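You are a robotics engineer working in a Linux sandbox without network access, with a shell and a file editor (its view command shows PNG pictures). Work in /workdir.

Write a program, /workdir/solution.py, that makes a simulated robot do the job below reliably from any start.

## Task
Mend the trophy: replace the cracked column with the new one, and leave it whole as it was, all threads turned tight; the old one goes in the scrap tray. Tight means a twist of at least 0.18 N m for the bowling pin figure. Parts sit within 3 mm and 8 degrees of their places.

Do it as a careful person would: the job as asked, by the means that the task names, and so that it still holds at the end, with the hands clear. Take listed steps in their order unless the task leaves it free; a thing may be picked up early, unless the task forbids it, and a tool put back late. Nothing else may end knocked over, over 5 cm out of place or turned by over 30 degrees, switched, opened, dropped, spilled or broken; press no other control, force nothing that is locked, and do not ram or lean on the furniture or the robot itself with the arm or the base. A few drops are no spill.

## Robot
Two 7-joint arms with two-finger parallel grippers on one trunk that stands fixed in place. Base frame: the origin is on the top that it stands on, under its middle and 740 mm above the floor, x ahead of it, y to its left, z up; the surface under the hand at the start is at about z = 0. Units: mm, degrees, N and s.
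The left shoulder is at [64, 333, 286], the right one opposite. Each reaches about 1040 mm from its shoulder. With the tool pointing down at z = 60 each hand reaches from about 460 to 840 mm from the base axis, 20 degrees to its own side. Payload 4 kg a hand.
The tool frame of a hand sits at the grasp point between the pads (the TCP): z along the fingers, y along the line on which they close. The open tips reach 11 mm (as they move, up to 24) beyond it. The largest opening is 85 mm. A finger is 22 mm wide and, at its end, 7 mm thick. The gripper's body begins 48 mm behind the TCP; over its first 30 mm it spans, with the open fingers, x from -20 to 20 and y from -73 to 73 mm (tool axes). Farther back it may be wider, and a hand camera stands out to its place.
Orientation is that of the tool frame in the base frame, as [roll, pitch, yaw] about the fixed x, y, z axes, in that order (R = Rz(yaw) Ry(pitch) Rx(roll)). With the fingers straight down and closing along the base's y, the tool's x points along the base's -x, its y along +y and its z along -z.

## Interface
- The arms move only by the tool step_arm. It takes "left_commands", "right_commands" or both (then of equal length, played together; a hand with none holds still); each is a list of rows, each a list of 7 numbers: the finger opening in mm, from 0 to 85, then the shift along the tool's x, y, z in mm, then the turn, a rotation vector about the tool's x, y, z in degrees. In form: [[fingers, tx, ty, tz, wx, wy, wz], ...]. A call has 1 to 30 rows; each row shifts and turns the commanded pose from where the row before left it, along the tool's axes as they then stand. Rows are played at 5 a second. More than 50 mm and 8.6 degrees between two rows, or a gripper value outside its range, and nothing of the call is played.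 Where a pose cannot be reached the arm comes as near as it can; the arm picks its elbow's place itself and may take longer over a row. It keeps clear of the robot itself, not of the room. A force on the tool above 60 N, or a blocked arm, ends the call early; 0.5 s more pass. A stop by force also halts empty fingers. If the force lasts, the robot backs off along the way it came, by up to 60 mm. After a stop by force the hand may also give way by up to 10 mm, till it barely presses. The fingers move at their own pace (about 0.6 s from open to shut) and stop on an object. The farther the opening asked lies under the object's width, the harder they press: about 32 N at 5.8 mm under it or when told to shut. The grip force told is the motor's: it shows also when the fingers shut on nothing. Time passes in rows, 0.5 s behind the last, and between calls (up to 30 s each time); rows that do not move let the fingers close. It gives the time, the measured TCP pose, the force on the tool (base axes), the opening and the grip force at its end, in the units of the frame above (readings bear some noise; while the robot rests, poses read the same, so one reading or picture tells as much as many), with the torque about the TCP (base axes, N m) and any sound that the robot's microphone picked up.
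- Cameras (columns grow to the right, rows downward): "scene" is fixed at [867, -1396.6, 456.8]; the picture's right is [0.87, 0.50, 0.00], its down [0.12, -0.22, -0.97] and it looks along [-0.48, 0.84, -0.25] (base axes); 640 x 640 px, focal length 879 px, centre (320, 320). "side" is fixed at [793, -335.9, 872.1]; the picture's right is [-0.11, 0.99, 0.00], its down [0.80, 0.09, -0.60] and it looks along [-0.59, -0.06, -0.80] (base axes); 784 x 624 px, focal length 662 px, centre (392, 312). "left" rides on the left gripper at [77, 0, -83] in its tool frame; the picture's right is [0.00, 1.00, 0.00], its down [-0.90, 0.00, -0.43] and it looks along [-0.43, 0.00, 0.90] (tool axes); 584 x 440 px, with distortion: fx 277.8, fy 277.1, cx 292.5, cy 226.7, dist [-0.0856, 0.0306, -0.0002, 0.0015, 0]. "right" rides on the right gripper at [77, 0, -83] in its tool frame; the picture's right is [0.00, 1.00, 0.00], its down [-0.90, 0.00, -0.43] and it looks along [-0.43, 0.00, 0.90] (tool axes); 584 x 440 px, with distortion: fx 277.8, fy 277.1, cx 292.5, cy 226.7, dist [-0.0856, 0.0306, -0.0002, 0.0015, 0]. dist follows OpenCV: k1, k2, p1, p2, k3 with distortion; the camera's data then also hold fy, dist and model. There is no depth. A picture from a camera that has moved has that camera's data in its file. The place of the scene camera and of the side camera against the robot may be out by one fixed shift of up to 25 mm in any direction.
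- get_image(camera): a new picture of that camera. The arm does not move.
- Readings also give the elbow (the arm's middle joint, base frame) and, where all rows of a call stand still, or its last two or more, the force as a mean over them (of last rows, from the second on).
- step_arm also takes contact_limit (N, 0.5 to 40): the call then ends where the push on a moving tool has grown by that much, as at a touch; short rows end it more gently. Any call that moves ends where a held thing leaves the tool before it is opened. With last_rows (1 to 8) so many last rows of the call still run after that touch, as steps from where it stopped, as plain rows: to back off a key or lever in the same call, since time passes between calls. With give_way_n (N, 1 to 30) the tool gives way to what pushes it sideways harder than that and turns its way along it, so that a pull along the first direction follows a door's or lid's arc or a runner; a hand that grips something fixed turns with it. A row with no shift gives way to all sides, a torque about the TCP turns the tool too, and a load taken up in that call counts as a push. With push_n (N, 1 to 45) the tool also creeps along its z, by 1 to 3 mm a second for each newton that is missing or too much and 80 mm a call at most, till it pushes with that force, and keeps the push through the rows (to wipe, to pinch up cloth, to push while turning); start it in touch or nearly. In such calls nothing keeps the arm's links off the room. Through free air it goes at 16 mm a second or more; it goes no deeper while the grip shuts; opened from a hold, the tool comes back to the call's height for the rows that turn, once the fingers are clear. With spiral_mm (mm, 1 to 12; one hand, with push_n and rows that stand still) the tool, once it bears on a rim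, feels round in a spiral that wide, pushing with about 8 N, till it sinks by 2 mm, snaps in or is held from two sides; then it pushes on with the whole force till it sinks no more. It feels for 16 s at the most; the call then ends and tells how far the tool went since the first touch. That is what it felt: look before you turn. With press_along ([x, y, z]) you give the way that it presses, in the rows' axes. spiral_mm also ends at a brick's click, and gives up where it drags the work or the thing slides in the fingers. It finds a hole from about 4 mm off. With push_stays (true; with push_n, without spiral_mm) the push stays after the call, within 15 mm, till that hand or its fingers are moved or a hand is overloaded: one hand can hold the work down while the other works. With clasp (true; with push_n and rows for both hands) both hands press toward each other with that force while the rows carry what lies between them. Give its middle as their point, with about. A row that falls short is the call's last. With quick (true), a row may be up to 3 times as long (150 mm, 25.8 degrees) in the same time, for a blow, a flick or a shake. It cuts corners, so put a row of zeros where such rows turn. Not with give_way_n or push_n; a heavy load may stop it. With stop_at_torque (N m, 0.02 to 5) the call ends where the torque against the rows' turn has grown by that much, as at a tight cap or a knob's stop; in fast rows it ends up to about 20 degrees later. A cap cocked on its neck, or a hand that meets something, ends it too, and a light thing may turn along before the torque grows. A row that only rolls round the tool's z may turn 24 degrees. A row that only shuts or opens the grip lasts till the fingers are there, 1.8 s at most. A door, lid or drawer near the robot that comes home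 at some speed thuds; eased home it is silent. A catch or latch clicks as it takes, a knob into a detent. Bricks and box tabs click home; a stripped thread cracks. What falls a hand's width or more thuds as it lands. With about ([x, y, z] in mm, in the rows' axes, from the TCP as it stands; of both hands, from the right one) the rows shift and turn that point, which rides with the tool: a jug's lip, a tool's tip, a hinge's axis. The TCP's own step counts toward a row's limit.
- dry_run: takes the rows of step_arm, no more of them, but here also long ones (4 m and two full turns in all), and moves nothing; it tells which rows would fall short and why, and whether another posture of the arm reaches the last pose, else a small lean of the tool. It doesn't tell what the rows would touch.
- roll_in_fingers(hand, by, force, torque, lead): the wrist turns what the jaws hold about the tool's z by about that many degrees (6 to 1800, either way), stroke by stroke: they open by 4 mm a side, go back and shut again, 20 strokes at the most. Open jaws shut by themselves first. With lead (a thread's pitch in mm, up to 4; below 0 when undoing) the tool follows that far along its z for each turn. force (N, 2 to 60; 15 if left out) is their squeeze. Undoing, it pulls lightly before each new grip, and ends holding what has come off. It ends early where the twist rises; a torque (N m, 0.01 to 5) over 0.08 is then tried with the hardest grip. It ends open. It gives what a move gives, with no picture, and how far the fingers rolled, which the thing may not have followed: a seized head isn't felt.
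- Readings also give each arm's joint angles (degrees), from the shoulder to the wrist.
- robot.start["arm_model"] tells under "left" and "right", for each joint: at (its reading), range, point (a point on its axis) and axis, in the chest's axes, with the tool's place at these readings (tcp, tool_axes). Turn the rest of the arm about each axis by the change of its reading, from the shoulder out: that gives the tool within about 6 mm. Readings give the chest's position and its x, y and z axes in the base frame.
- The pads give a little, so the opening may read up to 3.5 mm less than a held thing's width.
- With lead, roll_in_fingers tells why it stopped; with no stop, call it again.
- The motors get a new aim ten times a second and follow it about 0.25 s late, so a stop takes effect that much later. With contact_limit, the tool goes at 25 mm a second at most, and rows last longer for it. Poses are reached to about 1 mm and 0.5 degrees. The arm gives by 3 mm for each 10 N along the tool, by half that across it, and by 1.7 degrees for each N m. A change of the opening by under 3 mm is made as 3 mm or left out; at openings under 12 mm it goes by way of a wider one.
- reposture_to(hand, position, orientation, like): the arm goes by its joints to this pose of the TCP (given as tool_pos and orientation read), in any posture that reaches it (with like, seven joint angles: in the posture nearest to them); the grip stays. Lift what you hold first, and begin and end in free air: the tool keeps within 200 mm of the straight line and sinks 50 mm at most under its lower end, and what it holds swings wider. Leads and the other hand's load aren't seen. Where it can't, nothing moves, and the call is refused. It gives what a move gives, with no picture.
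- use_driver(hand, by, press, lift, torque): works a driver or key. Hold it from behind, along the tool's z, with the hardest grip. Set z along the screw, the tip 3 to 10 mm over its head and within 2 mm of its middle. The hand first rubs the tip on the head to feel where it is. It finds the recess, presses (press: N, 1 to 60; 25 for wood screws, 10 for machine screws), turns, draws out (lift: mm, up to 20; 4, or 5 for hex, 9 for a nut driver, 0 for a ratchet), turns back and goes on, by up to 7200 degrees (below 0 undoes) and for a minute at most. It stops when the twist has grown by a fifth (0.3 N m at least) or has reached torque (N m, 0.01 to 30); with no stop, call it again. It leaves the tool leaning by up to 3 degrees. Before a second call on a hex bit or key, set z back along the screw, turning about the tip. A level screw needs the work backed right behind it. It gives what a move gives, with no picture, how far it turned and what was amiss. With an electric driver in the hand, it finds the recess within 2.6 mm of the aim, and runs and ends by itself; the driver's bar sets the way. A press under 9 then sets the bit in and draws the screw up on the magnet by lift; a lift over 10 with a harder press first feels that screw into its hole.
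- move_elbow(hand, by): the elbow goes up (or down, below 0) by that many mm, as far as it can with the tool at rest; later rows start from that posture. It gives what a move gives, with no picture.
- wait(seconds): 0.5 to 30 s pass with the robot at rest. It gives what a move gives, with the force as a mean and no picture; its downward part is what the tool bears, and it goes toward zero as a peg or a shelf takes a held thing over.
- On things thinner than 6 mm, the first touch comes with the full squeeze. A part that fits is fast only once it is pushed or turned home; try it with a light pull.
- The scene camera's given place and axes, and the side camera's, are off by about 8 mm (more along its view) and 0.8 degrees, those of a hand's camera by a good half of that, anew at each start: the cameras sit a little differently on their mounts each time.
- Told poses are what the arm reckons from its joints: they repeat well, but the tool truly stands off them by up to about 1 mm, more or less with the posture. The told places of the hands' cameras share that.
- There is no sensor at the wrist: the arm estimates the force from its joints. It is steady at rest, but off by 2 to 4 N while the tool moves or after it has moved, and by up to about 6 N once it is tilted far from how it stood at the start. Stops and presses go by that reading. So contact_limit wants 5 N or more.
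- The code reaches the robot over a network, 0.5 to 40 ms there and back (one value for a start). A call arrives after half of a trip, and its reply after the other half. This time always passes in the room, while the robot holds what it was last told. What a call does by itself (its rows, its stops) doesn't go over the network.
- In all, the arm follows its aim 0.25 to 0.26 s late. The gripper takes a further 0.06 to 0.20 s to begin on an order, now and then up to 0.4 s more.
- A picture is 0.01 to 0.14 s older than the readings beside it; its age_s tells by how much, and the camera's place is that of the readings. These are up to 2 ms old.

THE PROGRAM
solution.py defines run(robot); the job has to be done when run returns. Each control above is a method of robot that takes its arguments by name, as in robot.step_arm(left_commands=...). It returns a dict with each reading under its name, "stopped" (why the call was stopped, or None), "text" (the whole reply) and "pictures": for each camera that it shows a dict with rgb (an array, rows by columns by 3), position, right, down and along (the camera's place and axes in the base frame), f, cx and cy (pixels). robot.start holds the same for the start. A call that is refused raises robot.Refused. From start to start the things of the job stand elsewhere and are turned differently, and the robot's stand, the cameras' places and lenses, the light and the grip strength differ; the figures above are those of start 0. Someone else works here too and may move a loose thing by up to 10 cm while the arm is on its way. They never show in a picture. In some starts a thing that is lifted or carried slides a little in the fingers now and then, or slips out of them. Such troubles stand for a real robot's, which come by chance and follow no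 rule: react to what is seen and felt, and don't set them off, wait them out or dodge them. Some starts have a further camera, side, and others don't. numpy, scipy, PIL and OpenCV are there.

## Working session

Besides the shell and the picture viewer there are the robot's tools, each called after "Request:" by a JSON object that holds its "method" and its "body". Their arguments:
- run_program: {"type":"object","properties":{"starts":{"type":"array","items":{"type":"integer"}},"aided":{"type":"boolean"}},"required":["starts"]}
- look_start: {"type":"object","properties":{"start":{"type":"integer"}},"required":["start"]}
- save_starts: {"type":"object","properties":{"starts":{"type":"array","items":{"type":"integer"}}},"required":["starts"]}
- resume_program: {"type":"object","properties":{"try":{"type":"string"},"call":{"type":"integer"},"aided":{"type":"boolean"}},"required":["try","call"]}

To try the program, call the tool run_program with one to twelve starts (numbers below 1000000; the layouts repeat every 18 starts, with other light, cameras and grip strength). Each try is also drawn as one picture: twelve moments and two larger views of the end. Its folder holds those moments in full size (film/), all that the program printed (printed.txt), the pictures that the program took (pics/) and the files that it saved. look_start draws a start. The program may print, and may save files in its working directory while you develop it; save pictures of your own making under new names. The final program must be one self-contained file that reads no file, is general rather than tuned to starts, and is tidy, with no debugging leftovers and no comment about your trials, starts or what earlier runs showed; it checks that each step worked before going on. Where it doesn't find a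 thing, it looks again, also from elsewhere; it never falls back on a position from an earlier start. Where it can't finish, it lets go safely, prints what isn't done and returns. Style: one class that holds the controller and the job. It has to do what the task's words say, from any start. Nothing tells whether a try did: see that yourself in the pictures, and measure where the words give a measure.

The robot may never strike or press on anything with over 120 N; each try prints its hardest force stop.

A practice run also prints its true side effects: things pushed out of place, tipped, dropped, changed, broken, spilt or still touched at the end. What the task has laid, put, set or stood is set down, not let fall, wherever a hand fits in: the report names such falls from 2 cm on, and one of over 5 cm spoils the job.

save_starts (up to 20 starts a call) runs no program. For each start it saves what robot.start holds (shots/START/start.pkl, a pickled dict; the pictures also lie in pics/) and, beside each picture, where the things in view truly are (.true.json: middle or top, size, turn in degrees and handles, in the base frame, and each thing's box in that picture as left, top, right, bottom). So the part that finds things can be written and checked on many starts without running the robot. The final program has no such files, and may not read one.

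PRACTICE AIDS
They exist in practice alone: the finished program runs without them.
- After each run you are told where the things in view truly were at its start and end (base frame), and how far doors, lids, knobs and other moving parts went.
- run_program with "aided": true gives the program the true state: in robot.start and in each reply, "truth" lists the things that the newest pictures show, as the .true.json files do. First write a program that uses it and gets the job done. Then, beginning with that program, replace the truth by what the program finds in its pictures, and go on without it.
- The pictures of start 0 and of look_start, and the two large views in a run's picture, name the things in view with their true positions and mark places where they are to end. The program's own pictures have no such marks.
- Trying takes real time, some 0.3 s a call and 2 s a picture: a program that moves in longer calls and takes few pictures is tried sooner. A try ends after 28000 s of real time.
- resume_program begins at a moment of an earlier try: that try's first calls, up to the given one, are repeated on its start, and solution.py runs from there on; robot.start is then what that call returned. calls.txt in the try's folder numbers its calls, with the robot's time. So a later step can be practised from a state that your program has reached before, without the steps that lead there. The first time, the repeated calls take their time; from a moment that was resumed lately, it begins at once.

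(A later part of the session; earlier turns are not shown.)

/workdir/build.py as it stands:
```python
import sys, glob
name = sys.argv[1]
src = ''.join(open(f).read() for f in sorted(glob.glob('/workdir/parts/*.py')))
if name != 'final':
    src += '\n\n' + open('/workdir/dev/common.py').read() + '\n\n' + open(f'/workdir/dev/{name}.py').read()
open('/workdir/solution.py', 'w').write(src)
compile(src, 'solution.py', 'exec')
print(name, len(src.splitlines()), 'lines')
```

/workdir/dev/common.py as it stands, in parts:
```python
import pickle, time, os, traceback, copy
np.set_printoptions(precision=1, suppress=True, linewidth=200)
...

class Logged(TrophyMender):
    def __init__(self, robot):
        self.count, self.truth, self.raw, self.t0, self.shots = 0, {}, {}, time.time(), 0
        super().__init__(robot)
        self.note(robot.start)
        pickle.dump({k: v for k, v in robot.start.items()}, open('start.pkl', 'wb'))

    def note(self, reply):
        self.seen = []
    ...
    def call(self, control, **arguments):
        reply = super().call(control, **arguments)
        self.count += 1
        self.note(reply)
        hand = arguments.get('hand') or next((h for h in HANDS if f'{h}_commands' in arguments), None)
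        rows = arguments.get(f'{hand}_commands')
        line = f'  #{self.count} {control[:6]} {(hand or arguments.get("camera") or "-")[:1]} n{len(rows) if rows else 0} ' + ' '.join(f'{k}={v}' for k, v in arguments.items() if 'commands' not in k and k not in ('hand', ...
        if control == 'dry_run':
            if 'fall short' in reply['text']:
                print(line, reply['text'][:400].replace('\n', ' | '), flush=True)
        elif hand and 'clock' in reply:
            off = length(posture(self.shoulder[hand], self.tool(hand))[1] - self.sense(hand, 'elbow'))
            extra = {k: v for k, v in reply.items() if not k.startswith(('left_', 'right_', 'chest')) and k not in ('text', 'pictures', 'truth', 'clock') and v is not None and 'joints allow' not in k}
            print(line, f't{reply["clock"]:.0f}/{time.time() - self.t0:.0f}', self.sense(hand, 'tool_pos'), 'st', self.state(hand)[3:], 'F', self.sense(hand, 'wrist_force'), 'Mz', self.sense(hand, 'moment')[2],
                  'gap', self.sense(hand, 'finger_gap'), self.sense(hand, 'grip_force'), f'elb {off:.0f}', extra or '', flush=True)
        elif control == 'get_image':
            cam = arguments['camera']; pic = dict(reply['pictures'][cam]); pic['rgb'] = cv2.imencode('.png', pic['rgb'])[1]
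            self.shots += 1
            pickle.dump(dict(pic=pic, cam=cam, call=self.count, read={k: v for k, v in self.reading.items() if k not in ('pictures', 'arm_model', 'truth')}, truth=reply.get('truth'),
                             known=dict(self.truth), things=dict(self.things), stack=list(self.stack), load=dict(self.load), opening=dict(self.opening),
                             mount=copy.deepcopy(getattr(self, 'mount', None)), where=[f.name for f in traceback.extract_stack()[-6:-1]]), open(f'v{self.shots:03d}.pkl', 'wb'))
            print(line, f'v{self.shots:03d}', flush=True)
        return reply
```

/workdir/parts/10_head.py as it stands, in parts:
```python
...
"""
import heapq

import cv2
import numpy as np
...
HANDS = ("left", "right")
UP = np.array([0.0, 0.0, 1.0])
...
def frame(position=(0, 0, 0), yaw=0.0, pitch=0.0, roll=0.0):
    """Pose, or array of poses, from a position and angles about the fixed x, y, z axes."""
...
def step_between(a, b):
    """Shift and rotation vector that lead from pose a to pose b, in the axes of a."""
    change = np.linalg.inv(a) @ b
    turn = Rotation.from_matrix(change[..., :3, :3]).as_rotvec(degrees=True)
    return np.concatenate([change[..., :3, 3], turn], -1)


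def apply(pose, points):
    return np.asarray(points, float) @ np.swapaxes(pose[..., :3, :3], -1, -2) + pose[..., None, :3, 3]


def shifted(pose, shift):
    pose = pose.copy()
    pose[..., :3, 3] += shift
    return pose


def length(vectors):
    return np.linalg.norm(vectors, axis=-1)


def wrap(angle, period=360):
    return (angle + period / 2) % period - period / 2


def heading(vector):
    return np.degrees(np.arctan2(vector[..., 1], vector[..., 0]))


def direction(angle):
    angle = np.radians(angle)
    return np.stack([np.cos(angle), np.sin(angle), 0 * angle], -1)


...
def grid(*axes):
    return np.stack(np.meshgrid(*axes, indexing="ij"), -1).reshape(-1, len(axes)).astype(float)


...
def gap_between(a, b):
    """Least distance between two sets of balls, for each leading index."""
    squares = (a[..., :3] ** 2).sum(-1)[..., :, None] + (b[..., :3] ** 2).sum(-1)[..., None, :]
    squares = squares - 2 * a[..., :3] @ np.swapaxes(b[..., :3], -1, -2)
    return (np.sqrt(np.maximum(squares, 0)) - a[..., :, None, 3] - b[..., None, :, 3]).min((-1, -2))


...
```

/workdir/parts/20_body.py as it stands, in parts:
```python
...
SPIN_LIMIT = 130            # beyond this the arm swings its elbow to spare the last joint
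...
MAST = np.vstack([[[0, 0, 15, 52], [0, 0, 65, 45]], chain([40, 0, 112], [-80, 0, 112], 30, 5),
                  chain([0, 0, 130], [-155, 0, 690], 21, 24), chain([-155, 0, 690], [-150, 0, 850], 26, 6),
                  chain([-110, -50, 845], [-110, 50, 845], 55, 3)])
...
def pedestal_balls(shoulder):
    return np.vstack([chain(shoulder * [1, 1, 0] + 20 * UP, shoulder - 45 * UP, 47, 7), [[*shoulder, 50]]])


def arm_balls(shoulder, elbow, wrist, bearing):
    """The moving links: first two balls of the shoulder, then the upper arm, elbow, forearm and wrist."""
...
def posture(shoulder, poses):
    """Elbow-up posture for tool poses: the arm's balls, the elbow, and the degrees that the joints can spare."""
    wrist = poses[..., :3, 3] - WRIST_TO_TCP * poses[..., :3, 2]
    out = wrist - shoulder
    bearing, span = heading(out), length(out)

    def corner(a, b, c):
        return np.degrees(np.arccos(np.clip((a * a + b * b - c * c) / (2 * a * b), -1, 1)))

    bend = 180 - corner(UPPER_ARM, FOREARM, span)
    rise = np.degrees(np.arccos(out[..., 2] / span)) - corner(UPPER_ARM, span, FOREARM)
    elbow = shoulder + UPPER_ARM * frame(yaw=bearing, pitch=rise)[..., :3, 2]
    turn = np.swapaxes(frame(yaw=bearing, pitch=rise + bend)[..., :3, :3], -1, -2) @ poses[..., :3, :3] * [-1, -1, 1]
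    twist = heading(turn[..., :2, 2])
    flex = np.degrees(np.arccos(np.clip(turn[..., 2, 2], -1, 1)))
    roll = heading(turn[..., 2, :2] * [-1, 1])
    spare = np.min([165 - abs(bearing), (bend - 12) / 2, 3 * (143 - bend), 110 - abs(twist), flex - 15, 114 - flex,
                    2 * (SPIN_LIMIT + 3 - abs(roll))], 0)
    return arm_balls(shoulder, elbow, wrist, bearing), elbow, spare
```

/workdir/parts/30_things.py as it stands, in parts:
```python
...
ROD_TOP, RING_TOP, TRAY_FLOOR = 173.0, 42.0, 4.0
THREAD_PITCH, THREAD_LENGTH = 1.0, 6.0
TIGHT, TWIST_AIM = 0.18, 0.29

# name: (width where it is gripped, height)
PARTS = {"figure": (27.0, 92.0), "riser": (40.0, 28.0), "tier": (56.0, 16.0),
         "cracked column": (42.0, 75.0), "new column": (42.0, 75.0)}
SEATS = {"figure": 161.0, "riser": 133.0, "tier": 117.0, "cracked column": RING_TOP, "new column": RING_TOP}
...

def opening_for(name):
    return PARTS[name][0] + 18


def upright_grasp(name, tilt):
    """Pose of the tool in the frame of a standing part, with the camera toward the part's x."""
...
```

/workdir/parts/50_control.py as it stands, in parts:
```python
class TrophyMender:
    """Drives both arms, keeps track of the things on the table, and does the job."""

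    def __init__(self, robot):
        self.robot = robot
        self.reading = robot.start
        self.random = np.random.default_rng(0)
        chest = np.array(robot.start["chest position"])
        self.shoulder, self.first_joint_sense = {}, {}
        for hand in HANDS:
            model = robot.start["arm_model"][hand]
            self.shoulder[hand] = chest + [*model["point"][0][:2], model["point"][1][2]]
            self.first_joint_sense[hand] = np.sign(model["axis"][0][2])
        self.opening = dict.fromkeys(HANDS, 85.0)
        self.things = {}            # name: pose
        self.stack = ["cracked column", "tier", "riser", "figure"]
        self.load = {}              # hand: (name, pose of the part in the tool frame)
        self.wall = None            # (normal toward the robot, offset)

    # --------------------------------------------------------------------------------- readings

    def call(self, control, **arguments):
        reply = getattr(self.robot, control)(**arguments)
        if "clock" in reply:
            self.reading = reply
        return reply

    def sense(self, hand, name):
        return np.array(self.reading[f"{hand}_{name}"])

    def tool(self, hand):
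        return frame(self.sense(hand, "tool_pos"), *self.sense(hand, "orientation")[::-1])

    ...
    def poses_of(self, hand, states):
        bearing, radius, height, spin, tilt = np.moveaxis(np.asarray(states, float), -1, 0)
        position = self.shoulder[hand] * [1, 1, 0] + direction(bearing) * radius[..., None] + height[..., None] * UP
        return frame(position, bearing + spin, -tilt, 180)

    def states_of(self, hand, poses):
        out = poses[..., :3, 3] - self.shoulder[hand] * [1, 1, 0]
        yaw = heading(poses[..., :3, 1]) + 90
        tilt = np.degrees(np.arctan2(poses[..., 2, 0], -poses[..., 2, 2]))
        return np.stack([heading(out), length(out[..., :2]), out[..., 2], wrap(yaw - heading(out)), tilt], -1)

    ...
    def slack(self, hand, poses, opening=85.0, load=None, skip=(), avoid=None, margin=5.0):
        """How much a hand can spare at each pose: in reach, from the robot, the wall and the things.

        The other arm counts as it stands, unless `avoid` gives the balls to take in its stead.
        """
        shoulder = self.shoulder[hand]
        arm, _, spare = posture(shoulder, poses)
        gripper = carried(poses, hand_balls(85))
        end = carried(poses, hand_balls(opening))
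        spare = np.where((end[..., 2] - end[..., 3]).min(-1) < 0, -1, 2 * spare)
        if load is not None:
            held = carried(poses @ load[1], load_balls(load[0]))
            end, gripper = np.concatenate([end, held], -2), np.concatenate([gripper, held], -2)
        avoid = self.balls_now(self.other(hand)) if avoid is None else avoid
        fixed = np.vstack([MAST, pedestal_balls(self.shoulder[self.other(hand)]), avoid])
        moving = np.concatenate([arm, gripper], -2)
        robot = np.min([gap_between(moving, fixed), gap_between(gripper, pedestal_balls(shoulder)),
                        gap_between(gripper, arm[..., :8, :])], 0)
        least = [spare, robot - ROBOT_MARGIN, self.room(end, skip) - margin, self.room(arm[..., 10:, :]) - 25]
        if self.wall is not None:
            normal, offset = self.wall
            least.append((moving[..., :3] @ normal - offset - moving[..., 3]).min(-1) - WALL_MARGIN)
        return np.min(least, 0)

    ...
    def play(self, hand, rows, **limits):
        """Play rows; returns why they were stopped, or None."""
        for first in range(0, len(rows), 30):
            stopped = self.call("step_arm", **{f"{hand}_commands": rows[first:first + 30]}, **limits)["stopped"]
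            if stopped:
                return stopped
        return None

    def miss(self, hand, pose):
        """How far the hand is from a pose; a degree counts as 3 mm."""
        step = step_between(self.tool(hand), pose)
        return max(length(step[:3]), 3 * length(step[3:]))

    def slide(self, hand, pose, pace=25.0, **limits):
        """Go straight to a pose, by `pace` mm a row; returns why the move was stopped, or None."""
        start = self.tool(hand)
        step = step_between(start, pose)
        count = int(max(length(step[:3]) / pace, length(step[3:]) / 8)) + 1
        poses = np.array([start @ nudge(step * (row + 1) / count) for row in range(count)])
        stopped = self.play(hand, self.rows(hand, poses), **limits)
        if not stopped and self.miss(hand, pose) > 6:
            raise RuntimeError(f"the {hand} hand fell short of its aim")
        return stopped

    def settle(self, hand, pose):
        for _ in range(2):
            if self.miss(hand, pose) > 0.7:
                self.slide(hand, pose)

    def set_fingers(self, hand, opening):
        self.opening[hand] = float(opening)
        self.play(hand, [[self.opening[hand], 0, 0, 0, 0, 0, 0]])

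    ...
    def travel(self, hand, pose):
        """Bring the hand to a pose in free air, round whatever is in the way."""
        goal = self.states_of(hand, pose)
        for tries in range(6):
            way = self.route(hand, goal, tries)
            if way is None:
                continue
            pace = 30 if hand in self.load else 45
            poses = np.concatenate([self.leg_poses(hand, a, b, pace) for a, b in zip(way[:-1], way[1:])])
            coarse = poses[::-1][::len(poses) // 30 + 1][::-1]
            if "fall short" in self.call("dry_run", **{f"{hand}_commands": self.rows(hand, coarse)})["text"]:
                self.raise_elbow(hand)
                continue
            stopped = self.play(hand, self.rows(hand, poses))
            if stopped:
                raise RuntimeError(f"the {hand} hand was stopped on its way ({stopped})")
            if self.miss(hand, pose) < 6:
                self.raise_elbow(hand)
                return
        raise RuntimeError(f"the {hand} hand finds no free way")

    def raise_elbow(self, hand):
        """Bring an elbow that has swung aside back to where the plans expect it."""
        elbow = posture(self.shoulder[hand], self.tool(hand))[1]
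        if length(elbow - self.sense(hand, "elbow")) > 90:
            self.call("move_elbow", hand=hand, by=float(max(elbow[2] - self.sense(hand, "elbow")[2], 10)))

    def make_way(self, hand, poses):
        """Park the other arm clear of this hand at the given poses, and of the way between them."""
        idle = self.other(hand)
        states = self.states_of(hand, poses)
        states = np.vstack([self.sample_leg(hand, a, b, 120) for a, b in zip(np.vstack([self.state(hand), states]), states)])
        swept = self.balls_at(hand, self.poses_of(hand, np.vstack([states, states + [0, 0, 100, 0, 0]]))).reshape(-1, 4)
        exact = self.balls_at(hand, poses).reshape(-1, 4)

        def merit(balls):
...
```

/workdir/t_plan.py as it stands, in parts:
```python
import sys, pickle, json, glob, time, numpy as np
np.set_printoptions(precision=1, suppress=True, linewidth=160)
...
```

```bash
cd /workdir; python3 - <<'E'
import re
p='parts/20_body.py'; s=open(p).read()
s=s.replace('''"""Elbow-up posture for tool poses: the arm's balls, the elbow, and the degrees that the joints can spare."""''','''"""Elbow-up posture for tool poses: the arm's balls, its elbow, its joints, and the degrees they can spare."""''')
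s=s.replace("    return arm_balls(shoulder, elbow, wrist, bearing), elbow, spare\n","    joints = np.stack([bearing, rise, 0 * rise, bend, -twist, flex, -roll], -1)\n    return arm_balls(shoulder, elbow, wrist, bearing), elbow, joints, spare\n")
open(p,'w').write(s)
p='parts/50_control.py'; s=open(p).read()
s=s.replace("arm, _, spare = posture(shoulder, poses)","arm, _, _, spare = posture(shoulder, poses)")
s=s.replace('''class TrophyMender:
''','''class Setback(RuntimeError):
    """A step went wrong in a way that may be made good by looking again and trying anew."""


class TrophyMender:
''')
s=s.replace('''        self.wall = None            # (normal toward the robot, offset)
''','''        self.wall = None            # (normal toward the robot, offset)
        self.working = None         # the hand that moved a part last
''')
s=s.replace('''            if stopped:
                return stopped
        return None
''','''            if hand in self.load and not self.grips(hand, self.load[hand][0]):
                raise Setback(f"the {self.load.pop(hand)[0]} has slipped out of the {hand} hand")
            if stopped:
                return stopped
        return None

    def grips(self, hand, name):
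        return -5 < self.sense(hand, "finger_gap") - PARTS[name][0] < 4
''')
s=s.replace('''                raise RuntimeError(f"the {hand} hand was stopped on its way ({stopped})")''','''                raise Setback(f"the {hand} hand was stopped on its way ({stopped})")''')
s=s.replace('''            raise RuntimeError(f"the {hand} hand fell short of its aim")''','''            raise Setback(f"the {hand} hand fell short of its aim")''')
s=s.replace('''        if length(elbow - self.sense(hand, "elbow")) > 90:
            self.call("move_elbow", hand=hand, by=float(max(elbow[2] - self.sense(hand, "elbow")[2], 10)))
''','''        if length(elbow - self.sense(hand, "elbow")) > 90:
            self.call("move_elbow", hand=hand, by=float(elbow[2] - self.sense(hand, "elbow")[2] + 10))

    def untwist(self, hand):
        """Bring an arm whose hand is high in free air into the posture that the plans expect."""
        if abs(self.sense(hand, "joint angles")[2]) > 20:
            joints = posture(self.shoulder[hand], self.tool(hand))[2]
            joints[::2] *= self.first_joint_sense[hand]
            self.call("reposture_to", hand=hand, position=self.sense(hand, "tool_pos").tolist(),
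                      orientation=self.sense(hand, "orientation").tolist(), like=joints.tolist())
''')
open(p,'w').write(s)
E
cat > parts/70_plan.py <<'E'
    # --------------------------------------------------------------------------------- planning

    def seat(self, name):
        return self.things["base"] @ frame([0, 0, SEATS[name]])

    @staticmethod
    def clearing_height(name, on_rod):
        """How far the hand must rise from a part's place before it may go sideways, with the part or without."""
        return max(ROD_TOP - SEATS[name] + 28 if on_rod else 0, 90 if name == "figure" else 65)

    def reach_merit(self, hand, name, places, grasp, where):
        """How well the hand can hold a part at each of some places, and rise from there."""
        skip = [name] + {"rod": ["base"] + self.stack, "tray": ["tray"], "aside": []}[where]
        load = (name, np.linalg.inv(grasp))
        poses = places @ grasp
        least = np.where(abs(poses[:, 2, 1]) < 0.05, 22.0, -1.0)
        for height in np.array([0, 0.5, 1]) * self.clearing_height(name, where == "rod"):
            alive = least >= 0
            slack = self.slack(hand, shifted(poses[alive], height * UP), opening_for(name), load, skip, MAST[:1])
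            least[alive] = np.minimum(least[alive], slack)
        return np.where(least < 0, -np.inf, least - abs(self.states_of(hand, poses)[:, 3]) / 40)

    def holds(self, name):
        """The ways to hold a part: (hand, tilt)."""
        if name == "figure":
            return [(hand, 0) for hand in HANDS]
        return [(hand, tilt) for hand in HANDS for tilt in range(-40, 41, 10)]

    def picks(self, name):
        """For each hold that reaches a part: its merit, and its best turn about the part's axis."""
        picks, turns = {}, symmetries(name)
        for hand, tilt in self.holds(name):
            merits = self.reach_merit(hand, name, self.things[name] @ turns, upright_grasp(name, tilt), self.where(name))
            if merits.max() > -np.inf:
                picks[hand, tilt] = (merits.max() - abs(tilt) / 4 + 3 * (hand == self.working), turns[merits.argmax()])
        if not picks:
            raise RuntimeError(f"no hand can take the {name}")
        return picks

    def drops(self, name, target, picks):
        """For each hold that reaches the target: its merit, and the best place there, turned to the camera."""
        if target == "rod":
            places = self.seat(name) @ symmetries(name)
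        else:
            spots = frame(grid([0, -25, 25], [0, -15, 15], [TRAY_FLOOR]))
            places = (self.things["tray"] @ spots[:, None] @ symmetries(name)).reshape(-1, 4, 4)
        drops = {}
        for hand, tilt in self.holds(name):
            merits = self.reach_merit(hand, name, places, upright_grasp(name, tilt), target) - abs(tilt) / 8
            if target == "tray":
                merits -= length(places[:, :2, 3] - self.things["tray"][:2, 3]) / 5
            elif (hand, tilt) in picks:
                as_it_was = np.linalg.inv(self.seat(name) @ picks[hand, tilt][1]) @ places
                merits += 8 * (abs(heading(as_it_was[:, :3, 0])) < 5)
            if merits.max() > -np.inf:
                drops[hand, tilt] = (merits.max(), places[merits.argmax()])
        if not drops:
            raise RuntimeError(f"no hand can bring the {name} to the {target}")
        return drops

    def free_spots(self, name):
        """Bare places on the table for a part, the best first, and what speaks against each."""
        spots, from_edge = self.bare_table()
        probes = np.c_[spots + 20 * UP, np.zeros(len(spots))][:, None]
        robot = np.vstack([MAST] + [pedestal_balls(self.shoulder[hand]) for hand in HANDS])
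        room = np.minimum(self.room(probes, skip=[name]), gap_between(probes, robot))
        cost = length(spots - self.things[name][:3, 3] * [1, 1, 0]) / 25
        cost += np.maximum(120 - room, 0) / 3 + np.maximum(170 - from_edge, 0) / 6
        order = [index for index in np.argsort(cost) if room[index] > 55 and from_edge[index] > 60]
        return spots[order], cost[order]

    def plan_move(self, name, target, picks):
        """Choose the hold and the end place for taking a part to "rod", "tray" or "aside".

        Where no hold reaches both ends, the plan ends at a spot from which another can go on.
        """
        def plan(hold, place, where):
            turn = picks[hold][1]
            return Plan(hold[0], hold[1], turn, turn @ upright_grasp(name, hold[1]), place @ np.linalg.inv(turn), where)

        def best(options):
            return sorted(options, key=lambda hold: -options[hold][0])[:3]

        drops = {} if target == "aside" else self.drops(name, target, picks)
        direct = {hold: (picks[hold][0] + drops[hold][0],) for hold in picks if hold in drops}
        if direct:
            return plan(best(direct)[0], drops[best(direct)[0]][1], target)
        spots, costs = self.free_spots(name)
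        chosen = (-np.inf,)
        for first in range(0, len(spots), 40):
            places = frame(spots[first:first + 40, None], np.arange(0, 360, 30))

            def merits_of(hand, tilt):
                merits = self.reach_merit(hand, name, places.reshape(-1, 4, 4), upright_grasp(name, tilt), "aside")
                return merits.reshape(places.shape[:2])

            onward = np.max([merits_of(*hold).max(1) + drops[hold][0] for hold in best(drops)], 0) if drops else 0
            for hold in best(picks):
                merits = merits_of(*hold) + (picks[hold][0] + onward - costs[first:first + 40])[:, None]
                if merits.max() > chosen[0]:
                    chosen = (merits.max(), hold, places[np.unravel_index(merits.argmax(), merits.shape)])
            if len(chosen) > 1 and first >= 40:
                break
        if len(chosen) == 1:
            raise RuntimeError(f"there is no place to set the {name} down")
        return plan(chosen[1], chosen[2], "aside")

    def screwing_range(self):
        """The hand that can turn the figure farthest in a stroke, and its lowest and highest spin there."""
        chosen = (-np.inf,)
        spins = np.arange(-SPIN_LIMIT + 5, SPIN_LIMIT, 5.0)
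        for hand in HANDS:
            state = self.states_of(hand, self.seat("figure") @ upright_grasp("figure", 0))
            states = np.array([[[*state[:2], state[2] + rise, spin, 0] for spin in spins] for rise in (0, 45)])
            slack = self.slack(hand, self.poses_of(hand, states), 45, None, ["base"] + self.stack, MAST[:1]).min(0)
            for run in np.split(np.arange(len(spins)), np.flatnonzero(np.diff(slack > 2)) + 1):
                merit = spins[run[-1]] - spins[run[0]] + 3 * min(np.median(slack[run]), 25)
                if slack[run[0]] > 2 and len(run) > 8 and merit > chosen[0]:
                    chosen = (merit, hand, spins[run[0]], spins[run[-1]])
        if len(chosen) == 1:
            raise RuntimeError("no hand can turn the figure")
        return chosen[1:]

E
cat > parts/80_job.py <<'E'
    # ------------------------------------------------------------------------- taking and placing

    def where(self, name):
        if name in self.stack:
            return "rod"
        inside = abs(np.linalg.inv(self.things["tray"]) @ self.things[name][:, 3])[:2] < [70, 60]
        return "tray" if inside.all() else "aside"

    def rise(self, hand, height, **limits):
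        return self.slide(hand, shifted(self.tool(hand), height * UP), **limits)

    def reach_for(self, hand, name, grasp):
        """Bring the open hand round a part, by sight."""
        expected = self.things[name]
        height = self.clearing_height(name, name in self.stack)
        self.set_fingers(hand, opening_for(name))
        self.travel(hand, shifted(expected @ grasp, height * UP))
        self.check_place(hand, name, expected)
        self.settle(hand, shifted(self.things[name] @ grasp, height * UP))
        try:
            if self.slide(hand, self.things[name] @ grasp, contact_limit=TOUCH + 2):
                raise Setback(f"the {hand} hand touched something on its way down to the {name}")
            self.check_place(hand, name, expected)
        except Setback:
            self.rise(hand, height)
            raise
        self.settle(hand, self.things[name] @ grasp)

    def check_place(self, hand, name, expected):
        """Look at a thing, and see that it still is about where the plan has it."""
        if not self.look(hand, name):
            self.lost.add(name)
            raise Setback(f"the {name} is not where it was")
        step = step_between(expected, self.things[name])
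        if length(step[:3]) > 12 or length(step[3:]) > 10:
            raise Setback(f"the {name} has been moved")

    def take(self, hand, name, grasp):
        """Grip a part and lift it clear."""
        height = self.clearing_height(name, name in self.stack)
        self.reach_for(hand, name, grasp)
        start = self.tool(hand)
        self.set_fingers(hand, 0)
        if self.grips(hand, name):
            self.load[hand] = (name, np.linalg.inv(grasp))
            if not (self.rise(hand, 8, pace=1.6, contact_limit=TOUCH) or self.rise(hand, height - 8, contact_limit=TOUCH + 2)):
                if name in self.stack:
                    self.stack.remove(name)
                return
            self.slide(hand, start, contact_limit=TOUCH + 2)
            del self.load[hand]
        self.set_fingers(hand, opening_for(name))
        self.rise(hand, height)
        raise Setback(f"the {name} did not come up")

    def holding(self, hand, place):
        """The tool's pose that brings its load to a place."""
        return place @ np.linalg.inv(self.load[hand][1])

    def lower(self, hand, place):
        """Let the load down until it bears; returns how high above its place that is."""
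        goal = self.holding(hand, place)
        if not self.slide(hand, shifted(goal, 4 * UP), contact_limit=TOUCH + 2):
            self.slide(hand, shifted(goal, -5 * UP), pace=1.2, contact_limit=TOUCH)
        return self.tool(hand)[2, 3] - goal[2, 3]

    def thread_on(self, hand, name, place):
        """Bring the load's hole over the rod; where it bears on the rod's tip, try round about."""
        over_tip = self.holding(hand, shifted(place, (ROD_TOP - place[2, 3]) * UP))
        offsets = [np.zeros(3)] + [radius * direction(angle) for radius in (1.5, 3) for angle in np.arange(0, 360, 90 / radius)]
        for offset in offsets:
            aim = shifted(over_tip, offset)
            self.slide(hand, shifted(aim, 3 * UP), contact_limit=TOUCH + 2)
            self.settle(hand, shifted(aim, 3 * UP))
            self.slide(hand, shifted(aim, -5 * UP), pace=1.2, contact_limit=TOUCH)
            if self.tool(hand)[2, 3] < aim[2, 3] - 3.3:
                return shifted(place, offset)
            self.slide(hand, shifted(aim, 3 * UP))
        raise Setback(f"the {name} does not go over the rod")

    def put(self, name, plan):
        """Carry the load to its place, set it down there and let go."""
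        hand, anchor = plan.hand, {"rod": "base", "tray": "tray"}.get(plan.where)
        height = self.clearing_height(name, plan.where == "rod")
        place = plan.place
        self.travel(hand, shifted(self.holding(hand, place), height * UP))
        self.look_at_load(hand)
        if anchor:
            expected = self.things[anchor]
            self.check_place(hand, anchor, expected)
            place = self.things[anchor] @ np.linalg.inv(expected) @ place
        self.settle(hand, shifted(self.holding(hand, place), height * UP))
        if plan.where == "rod":
            place = shifted(place, THREAD_LENGTH * (name == "figure") * UP)
            short = self.lower(hand, self.thread_on(hand, name, place))
        else:
            short = self.lower(hand, place)
        if short > 3:
            self.slide(hand, shifted(self.holding(hand, place), height * UP))
            raise Setback(f"something keeps the {name} {short:.0f} mm above its place")
        del self.load[hand]
        self.things[name] = place
        if plan.where == "rod":
            self.stack.append(name)
        self.set_fingers(hand, opening_for(name))
        self.rise(hand, height)
        self.check_place(hand, name, place)

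    def move(self, name, target):
        """Take a part to "rod", "tray" or "aside", making good what goes wrong on the way."""
        plan = None
        for _ in range(10):
            try:
                self.find_lost()
                if plan and plan.hand in self.load:
                    plan = self.plan_move(name, target, {(plan.hand, plan.tilt): (0, plan.turn)})
                elif self.where(name) == target and plan:
                    return
                else:
                    plan = self.plan_move(name, target, self.picks(name))
                    self.begin_with(plan.hand, np.array([self.things[name], plan.place]) @ plan.grasp)
                    self.take(plan.hand, name, plan.grasp)
                self.put(name, plan)
            except Setback as setback:
                print(f"Trying again: {setback}.")
                if not self.load:
                    self.lost.add(name)
        raise RuntimeError(f"the {name} could not be taken to its place")

    def begin_with(self, hand, poses):
        """Get a hand ready to work at some poses."""
        self.working = hand
        self.make_way(hand, poses)
        self.calibrate(hand)

    # ----------------------------------------------------------------------------------- screwing

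    def over_figure(self, hand, spin, turns_out):
        """The pose for turning the figure when it stands so many turns off its seat."""
        state = self.states_of(hand, self.seat("figure") @ upright_grasp("figure", 0))
        return self.poses_of(hand, [*state[:2], state[2] + THREAD_PITCH * turns_out, spin, 0])

    def roll(self, hand, spin, pace, lead=0.0, **limits):
        """Turn the hand about its own axis to a spin, rising by `lead` mm for each turn to the left."""
        turn = spin - self.state(hand)[3]
        count = int(abs(turn) / pace) + 1
        row = [self.opening[hand], 0, 0, -lead * turn / 360 / count, 0, 0, -turn / count]
        return self.play(hand, [row] * count, **limits)

    def regrip(self, hand, spin, turns_out):
        """Open, wind the hand back, centre it on the figure by sight and grip again."""
        self.set_fingers(hand, opening_for("figure") - 4)
        self.roll(hand, spin, 12)
        self.check_place(hand, "base", self.things["base"])
        self.settle(hand, self.over_figure(hand, spin, turns_out))
        self.set_fingers(hand, 0)
        if not self.grips(hand, "figure"):
            raise Setback("the figure is not between the fingers")

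    def begin_screwing(self, hand, spin, turns_out):
        pose = self.over_figure(hand, spin, turns_out)
        self.begin_with(hand, pose[None])
        self.reach_for(hand, "figure", np.linalg.inv(self.things["figure"]) @ pose)

    def unscrew(self):
        """Turn the figure off its thread; it then stands loose on the rod."""
        hand, low, high = self.screwing_range()
        self.begin_screwing(hand, low, 0)
        turns = 0.0
        while turns < THREAD_LENGTH / THREAD_PITCH + 0.9:
            self.regrip(hand, low, min(turns, THREAD_LENGTH))
            if turns == 0:
                self.roll(hand, low + 25, 4)
            self.roll(hand, high, 12, THREAD_PITCH)
            turns += (self.state(hand)[3] - low) / 360
        self.things["figure"] = shifted(self.seat("figure"), THREAD_LENGTH * UP)
        self.set_fingers(hand, opening_for("figure"))
        self.rise(hand, self.clearing_height("figure", True))

    def screw(self):
        """Turn the figure down its thread and tight."""
        hand, low, high = self.screwing_range()
        turns = THREAD_LENGTH / THREAD_PITCH
        self.begin_screwing(hand, high, turns)
        while turns > -4:
            self.regrip(hand, high, max(turns, 0))
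            stopped = self.roll(hand, low, 12 if turns > 1.5 else 5, THREAD_PITCH, stop_at_torque=TWIST_AIM)
            turns -= (high - self.state(hand)[3]) / 360
            if stopped:
                gripped = self.call("wait", seconds=0.6)[f"{hand}_moment"][2]
                self.set_fingers(hand, opening_for("figure") - 4)
                twist = gripped - self.call("wait", seconds=0.6)[f"{hand}_moment"][2]
                print("twist", twist, turns)
                if twist > TIGHT + 0.05:
                    break
        self.things["figure"] = self.seat("figure")
        self.set_fingers(hand, opening_for("figure"))
        self.rise(hand, self.clearing_height("figure", True))

    # ------------------------------------------------------------------------------------ the job

    def mend(self):
        self.survey()
        self.unscrew()
        for name in ("figure", "riser", "tier"):
            self.move(name, "aside")
        self.move("cracked column", "tray")
        for name in ("new column", "tier", "riser", "figure"):
            self.move(name, "rod")
        self.screw()
E
python3 - <<'E'
p='/workdir/parts/30_things.py'; s=open(p).read()
s=s.replace('TIGHT, TWIST_AIM = 0.18, 0.29\n','TIGHT, TWIST_AIM = 0.18, 0.25\nTOUCH = 6                   # the least push that the arm feels for sure\n')
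s=s.replace('''def opening_for(name):''','''def symmetries(name):
    """The turns about its axis that leave a part as it is."""
    return frame(yaw=np.arange(0, 360, 90 if name == "tier" else 15))


def opening_for(name):''')
s+='''Plan = namedtuple("Plan", "hand tilt turn grasp place where")


'''
open(p,'w').write(s)
p='/workdir/parts/10_head.py'; s=open(p).read()
s=s.replace('import heapq\n','import heapq\nfrom collections import namedtuple\n'); open(p,'w').write(s)
p='/workdir/parts/50_control.py'; s=open(p).read()
s=s.replace('''        self.wall = None  ''','''        self.lost = set()           # things that have to be searched for
        self.wall = None  '''); open(p,'w').write(s)
E
tail -22 parts/30_things.py
```

```text
    """The turns about its axis that leave a part as it is."""
    return frame(yaw=np.arange(0, 360, 90 if name == "tier" else 15))


def opening_for(name):
    return PARTS[name][0] + 18


def upright_grasp(name, tilt):
    """Pose of the tool in the frame of a standing part, with the camera toward the part's x."""
    if name == "figure":
        height, inset = 42, 15.4
    elif name.endswith("column"):     # the rod must pass the palm: deep only where the hand leans enough
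        height, inset = (56, 15) if abs(tilt) >= 30 else (70.5, 7)
    else:
        height, inset = 10 + 0.15 * abs(tilt), 7
    return frame([0, 0, height], 0, -tilt, 180) @ frame([0, 0, inset - finger_reach(PARTS[name][0])])


Plan = namedtuple("Plan", "hand tilt turn grasp place where")
```

```bash
cd /workdir; cat > dev/truth.py <<'E'
class Truth(Logged):
    def snap(self, hand):
        self.call('get_image', camera=hand)

    def survey(self):
        for hand in sorted(HANDS, key=lambda hand: abs(self.tool(hand)[1, 3])):
            post = self.states_of(hand, frame([260, 0.42 * self.shoulder[hand][1], 470], roll=180))
            post[3] = np.clip(self.state(hand)[3], -120, 120)
            self.travel(hand, self.poses_of(hand, post))
            self.untwist(hand)
        for hand in HANDS:
            post = self.state(hand); post[4] = 0
            for spin in np.sign(post[3]) * np.array([120, 0, -120]):
                post[3] = spin
                if self.miss(hand, self.poses_of(hand, post)) > 6: self.travel(hand, self.poses_of(hand, post))
                self.snap(hand)
        self.things = {k: v for k, v in self.truth.items() if k != 'ring'}
        self.things.setdefault('leaflet', frame([-190, -200, 0], 90))
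        self.calibrated = set()
        yaw = heading(self.things['leaflet'][:3, 0])
        T = frame([-50, -230, 0], 90) if yaw > 0 else frame([280, 170, 0], -90) if self.things['base'][1, 3] > 50 else frame([325, -325, 0], -45)
        self.wall = (-T[:3, 1], -T[:3, 1] @ T[:3, 3] - 390)
        cells = grid(np.arange(-600, 601, 25), np.arange(-350, 351, 25), [0])
        self.cells = apply(T, cells), 370 - abs(cells[:, 1])
        print({k: (v[:3, 3], round(heading(v[:3, 0]))) for k, v in self.things.items()})

    def bare_table(self):
        return self.cells

    def calibrate(self, hand):
        if hand in self.calibrated: return
        self.calibrated.add(hand)
        state = self.states_of(hand, frame(self.things['base'][:3, 3], roll=180))
        views = np.array([[*state[:2], z, spin, 0] for z, spin in ((340, -110), (340, 0), (340, 110))])
        if self.state(hand)[3] > 0: views = views[::-1]
        self.make_way(hand, self.poses_of(hand, views))
        for pose in self.poses_of(hand, views):
            if self.slack(hand, pose[None])[0] > 3:
                self.travel(hand, pose); self.snap(hand)

    def update(self, name):
        new = self.truth[name].copy()
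        old = self.things[name]
        if name in PARTS:
            yaw = heading(old[:3, 0]) + (wrap(heading(new[:3, 0]) - heading(old[:3, 0]), 90) if name == 'tier' else 0)
            new = frame(new[:3, 3], yaw)
            if self.raw[name]['tilt'] > 10: print('LYING', self.raw[name]); raise SystemExit
        for part in self.stack * (name == 'base'):
            self.things[part] = new @ np.linalg.inv(old) @ self.things[part]
        self.things[name] = new

    def look(self, hand, name):
        self.snap(hand)
        if name in self.stack:
            print('   stack', name, self.raw[name]['centre'], self.raw[name]['tilt'], self.raw[name]['yaw'], 'base', self.raw['base']['centre'], self.raw['base']['yaw'])
            name = 'base'
        if name not in self.seen: print('not in view', name); return False
        self.update(name)
        return True

    def look_at_load(self, hand):
        self.snap(hand)
        name, pose = self.load[hand]
        t = self.raw[name]
        expected = apply(self.tool(hand) @ pose, [[0, 0, PARTS[name][1] / 2]])[0]
        print('   in hand', name, name in self.seen, 'off', t['centre'] - expected, 'tilt', t['tilt'])
        if name in self.seen and length(t['centre'] - expected) > 1.6:
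            self.load[hand] = (name, np.linalg.inv(self.tool(hand)) @ shifted(self.tool(hand) @ pose, t['centre'] - expected))

    def find_lost(self):
        while self.lost:
            name = self.lost.pop()
            for cam in ('scene', 'left', 'right'): self.snap(cam)
            print('LOST', name, self.raw.get(name))
            if name not in self.stack: self.update(name)

    def plan_move(self, name, target, picks):
        plan = super().plan_move(name, target, picks)
        print('PLAN', name, target, plan.hand, plan.tilt, plan.where, plan.place[:3, 3], flush=True)
        return plan


def run(robot):
    m = Truth(robot)
    try:
        m.mend()
    except (RuntimeError, SystemExit) as e:
        traceback.print_exc(); print('GAVE UP', e)
    m.snap('scene')
    for t in m.raw.values(): print(t['name'], t['centre'], t['yaw'], t['tilt'])
E
python3 - <<'E'
s=open('/workdir/dev/common.py').read()
s=s.replace("print(line, f'v{self.shots:03d}', flush=True)","print(line, f'v{self.shots:03d}', flush=True)")
s=s.replace("        self.count, self.truth,","        sys.stdout = open('log.txt', 'w')\n        self.count, self.truth,").replace("import pickle,","import sys, pickle,")
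s=s.replace("class Logged","def say(*a):\n    print(*a, flush=True); print(*a, file=sys.__stdout__, flush=True)\n\n\nclass Logged")
open('/workdir/dev/common.py','w').write(s)
s=open('/workdir/dev/truth.py').read()
s=s.replace("traceback.print_exc(); print('GAVE UP', e)","print(traceback.format_exc()); say('GAVE UP', e)").replace("print('LYING'","say('LYING'").replace("print('LOST'","say('LOST'")
s=s.replace("for t in m.raw.values(): print(t['name'], t['centre'], t['yaw'], t['tilt'])","for t in m.raw.values(): print(t['name'], t['centre'], t['yaw'], t['tilt'], flush=True)")
open('/workdir/dev/truth.py','w').write(s)
E
python3 build.py truth
```

```text
truth 981 lines
```

Request:
{"method": "run_program", "body": {"starts": [15], "aided": true}}

```text
start 15: the program ran to its end; ended at 1506 s after 1497 calls; force stops 0; side effects: none; picture: runs/011_start15/film.png
truly, at the start (base frame, mm): trophy base middle [287.0, -286.0, 86.0], turned -83.0 degrees; column ring middle [287.0, -286.0, 38.0], turned -83.0 degrees; column middle [346.0, -554.0, 38.0], turned -150.0 degrees; marble tier middle [287.0, -286.0, 125.0], turned -83.0 degrees; trophy riser middle [287.0, -286.0, 147.0], turned -83.0 degrees; bowling pin figure middle [287.0, -286.0, 207.0], turned -83.0 degrees; cracked column middle [287.0, -286.0, 79.0], turned -83.0 degrees; scrap tray top [439.0, -407.0, 4.0], turned -39.0 degrees; trophy leaflet middle [455.0, -89.0, 133.0], turned -60.0 degrees; scrap tray middle [439.0, -407.0, 18.0], turned -39.0 degrees
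truly, at the end (base frame, mm): trophy base middle [282.0, -283.0, 86.0], turned 179.0 degrees; column ring middle [282.0, -283.0, 38.0], turned 179.0 degrees; column middle [282.0, -283.0, 79.0], turned 179.0 degrees; marble tier middle [282.0, -282.0, 125.0], turned 179.0 degrees; trophy riser middle [282.0, -284.0, 147.0], turned -180.0 degrees; bowling pin figure middle [282.0, -283.0, 207.0], turned 144.0 degrees; cracked column middle [439.0, -407.0, 42.0], turned -99.0 degrees; scrap tray top [439.0, -407.0, 4.0], turned -39.0 degrees; scrap tray middle [439.0, -407.0, 18.0], turned -39.0 degrees; trophy leaflet middle [455.0, -89.0, 133.0], turned -60.0 degrees
GAVE UP the base has been moved
```

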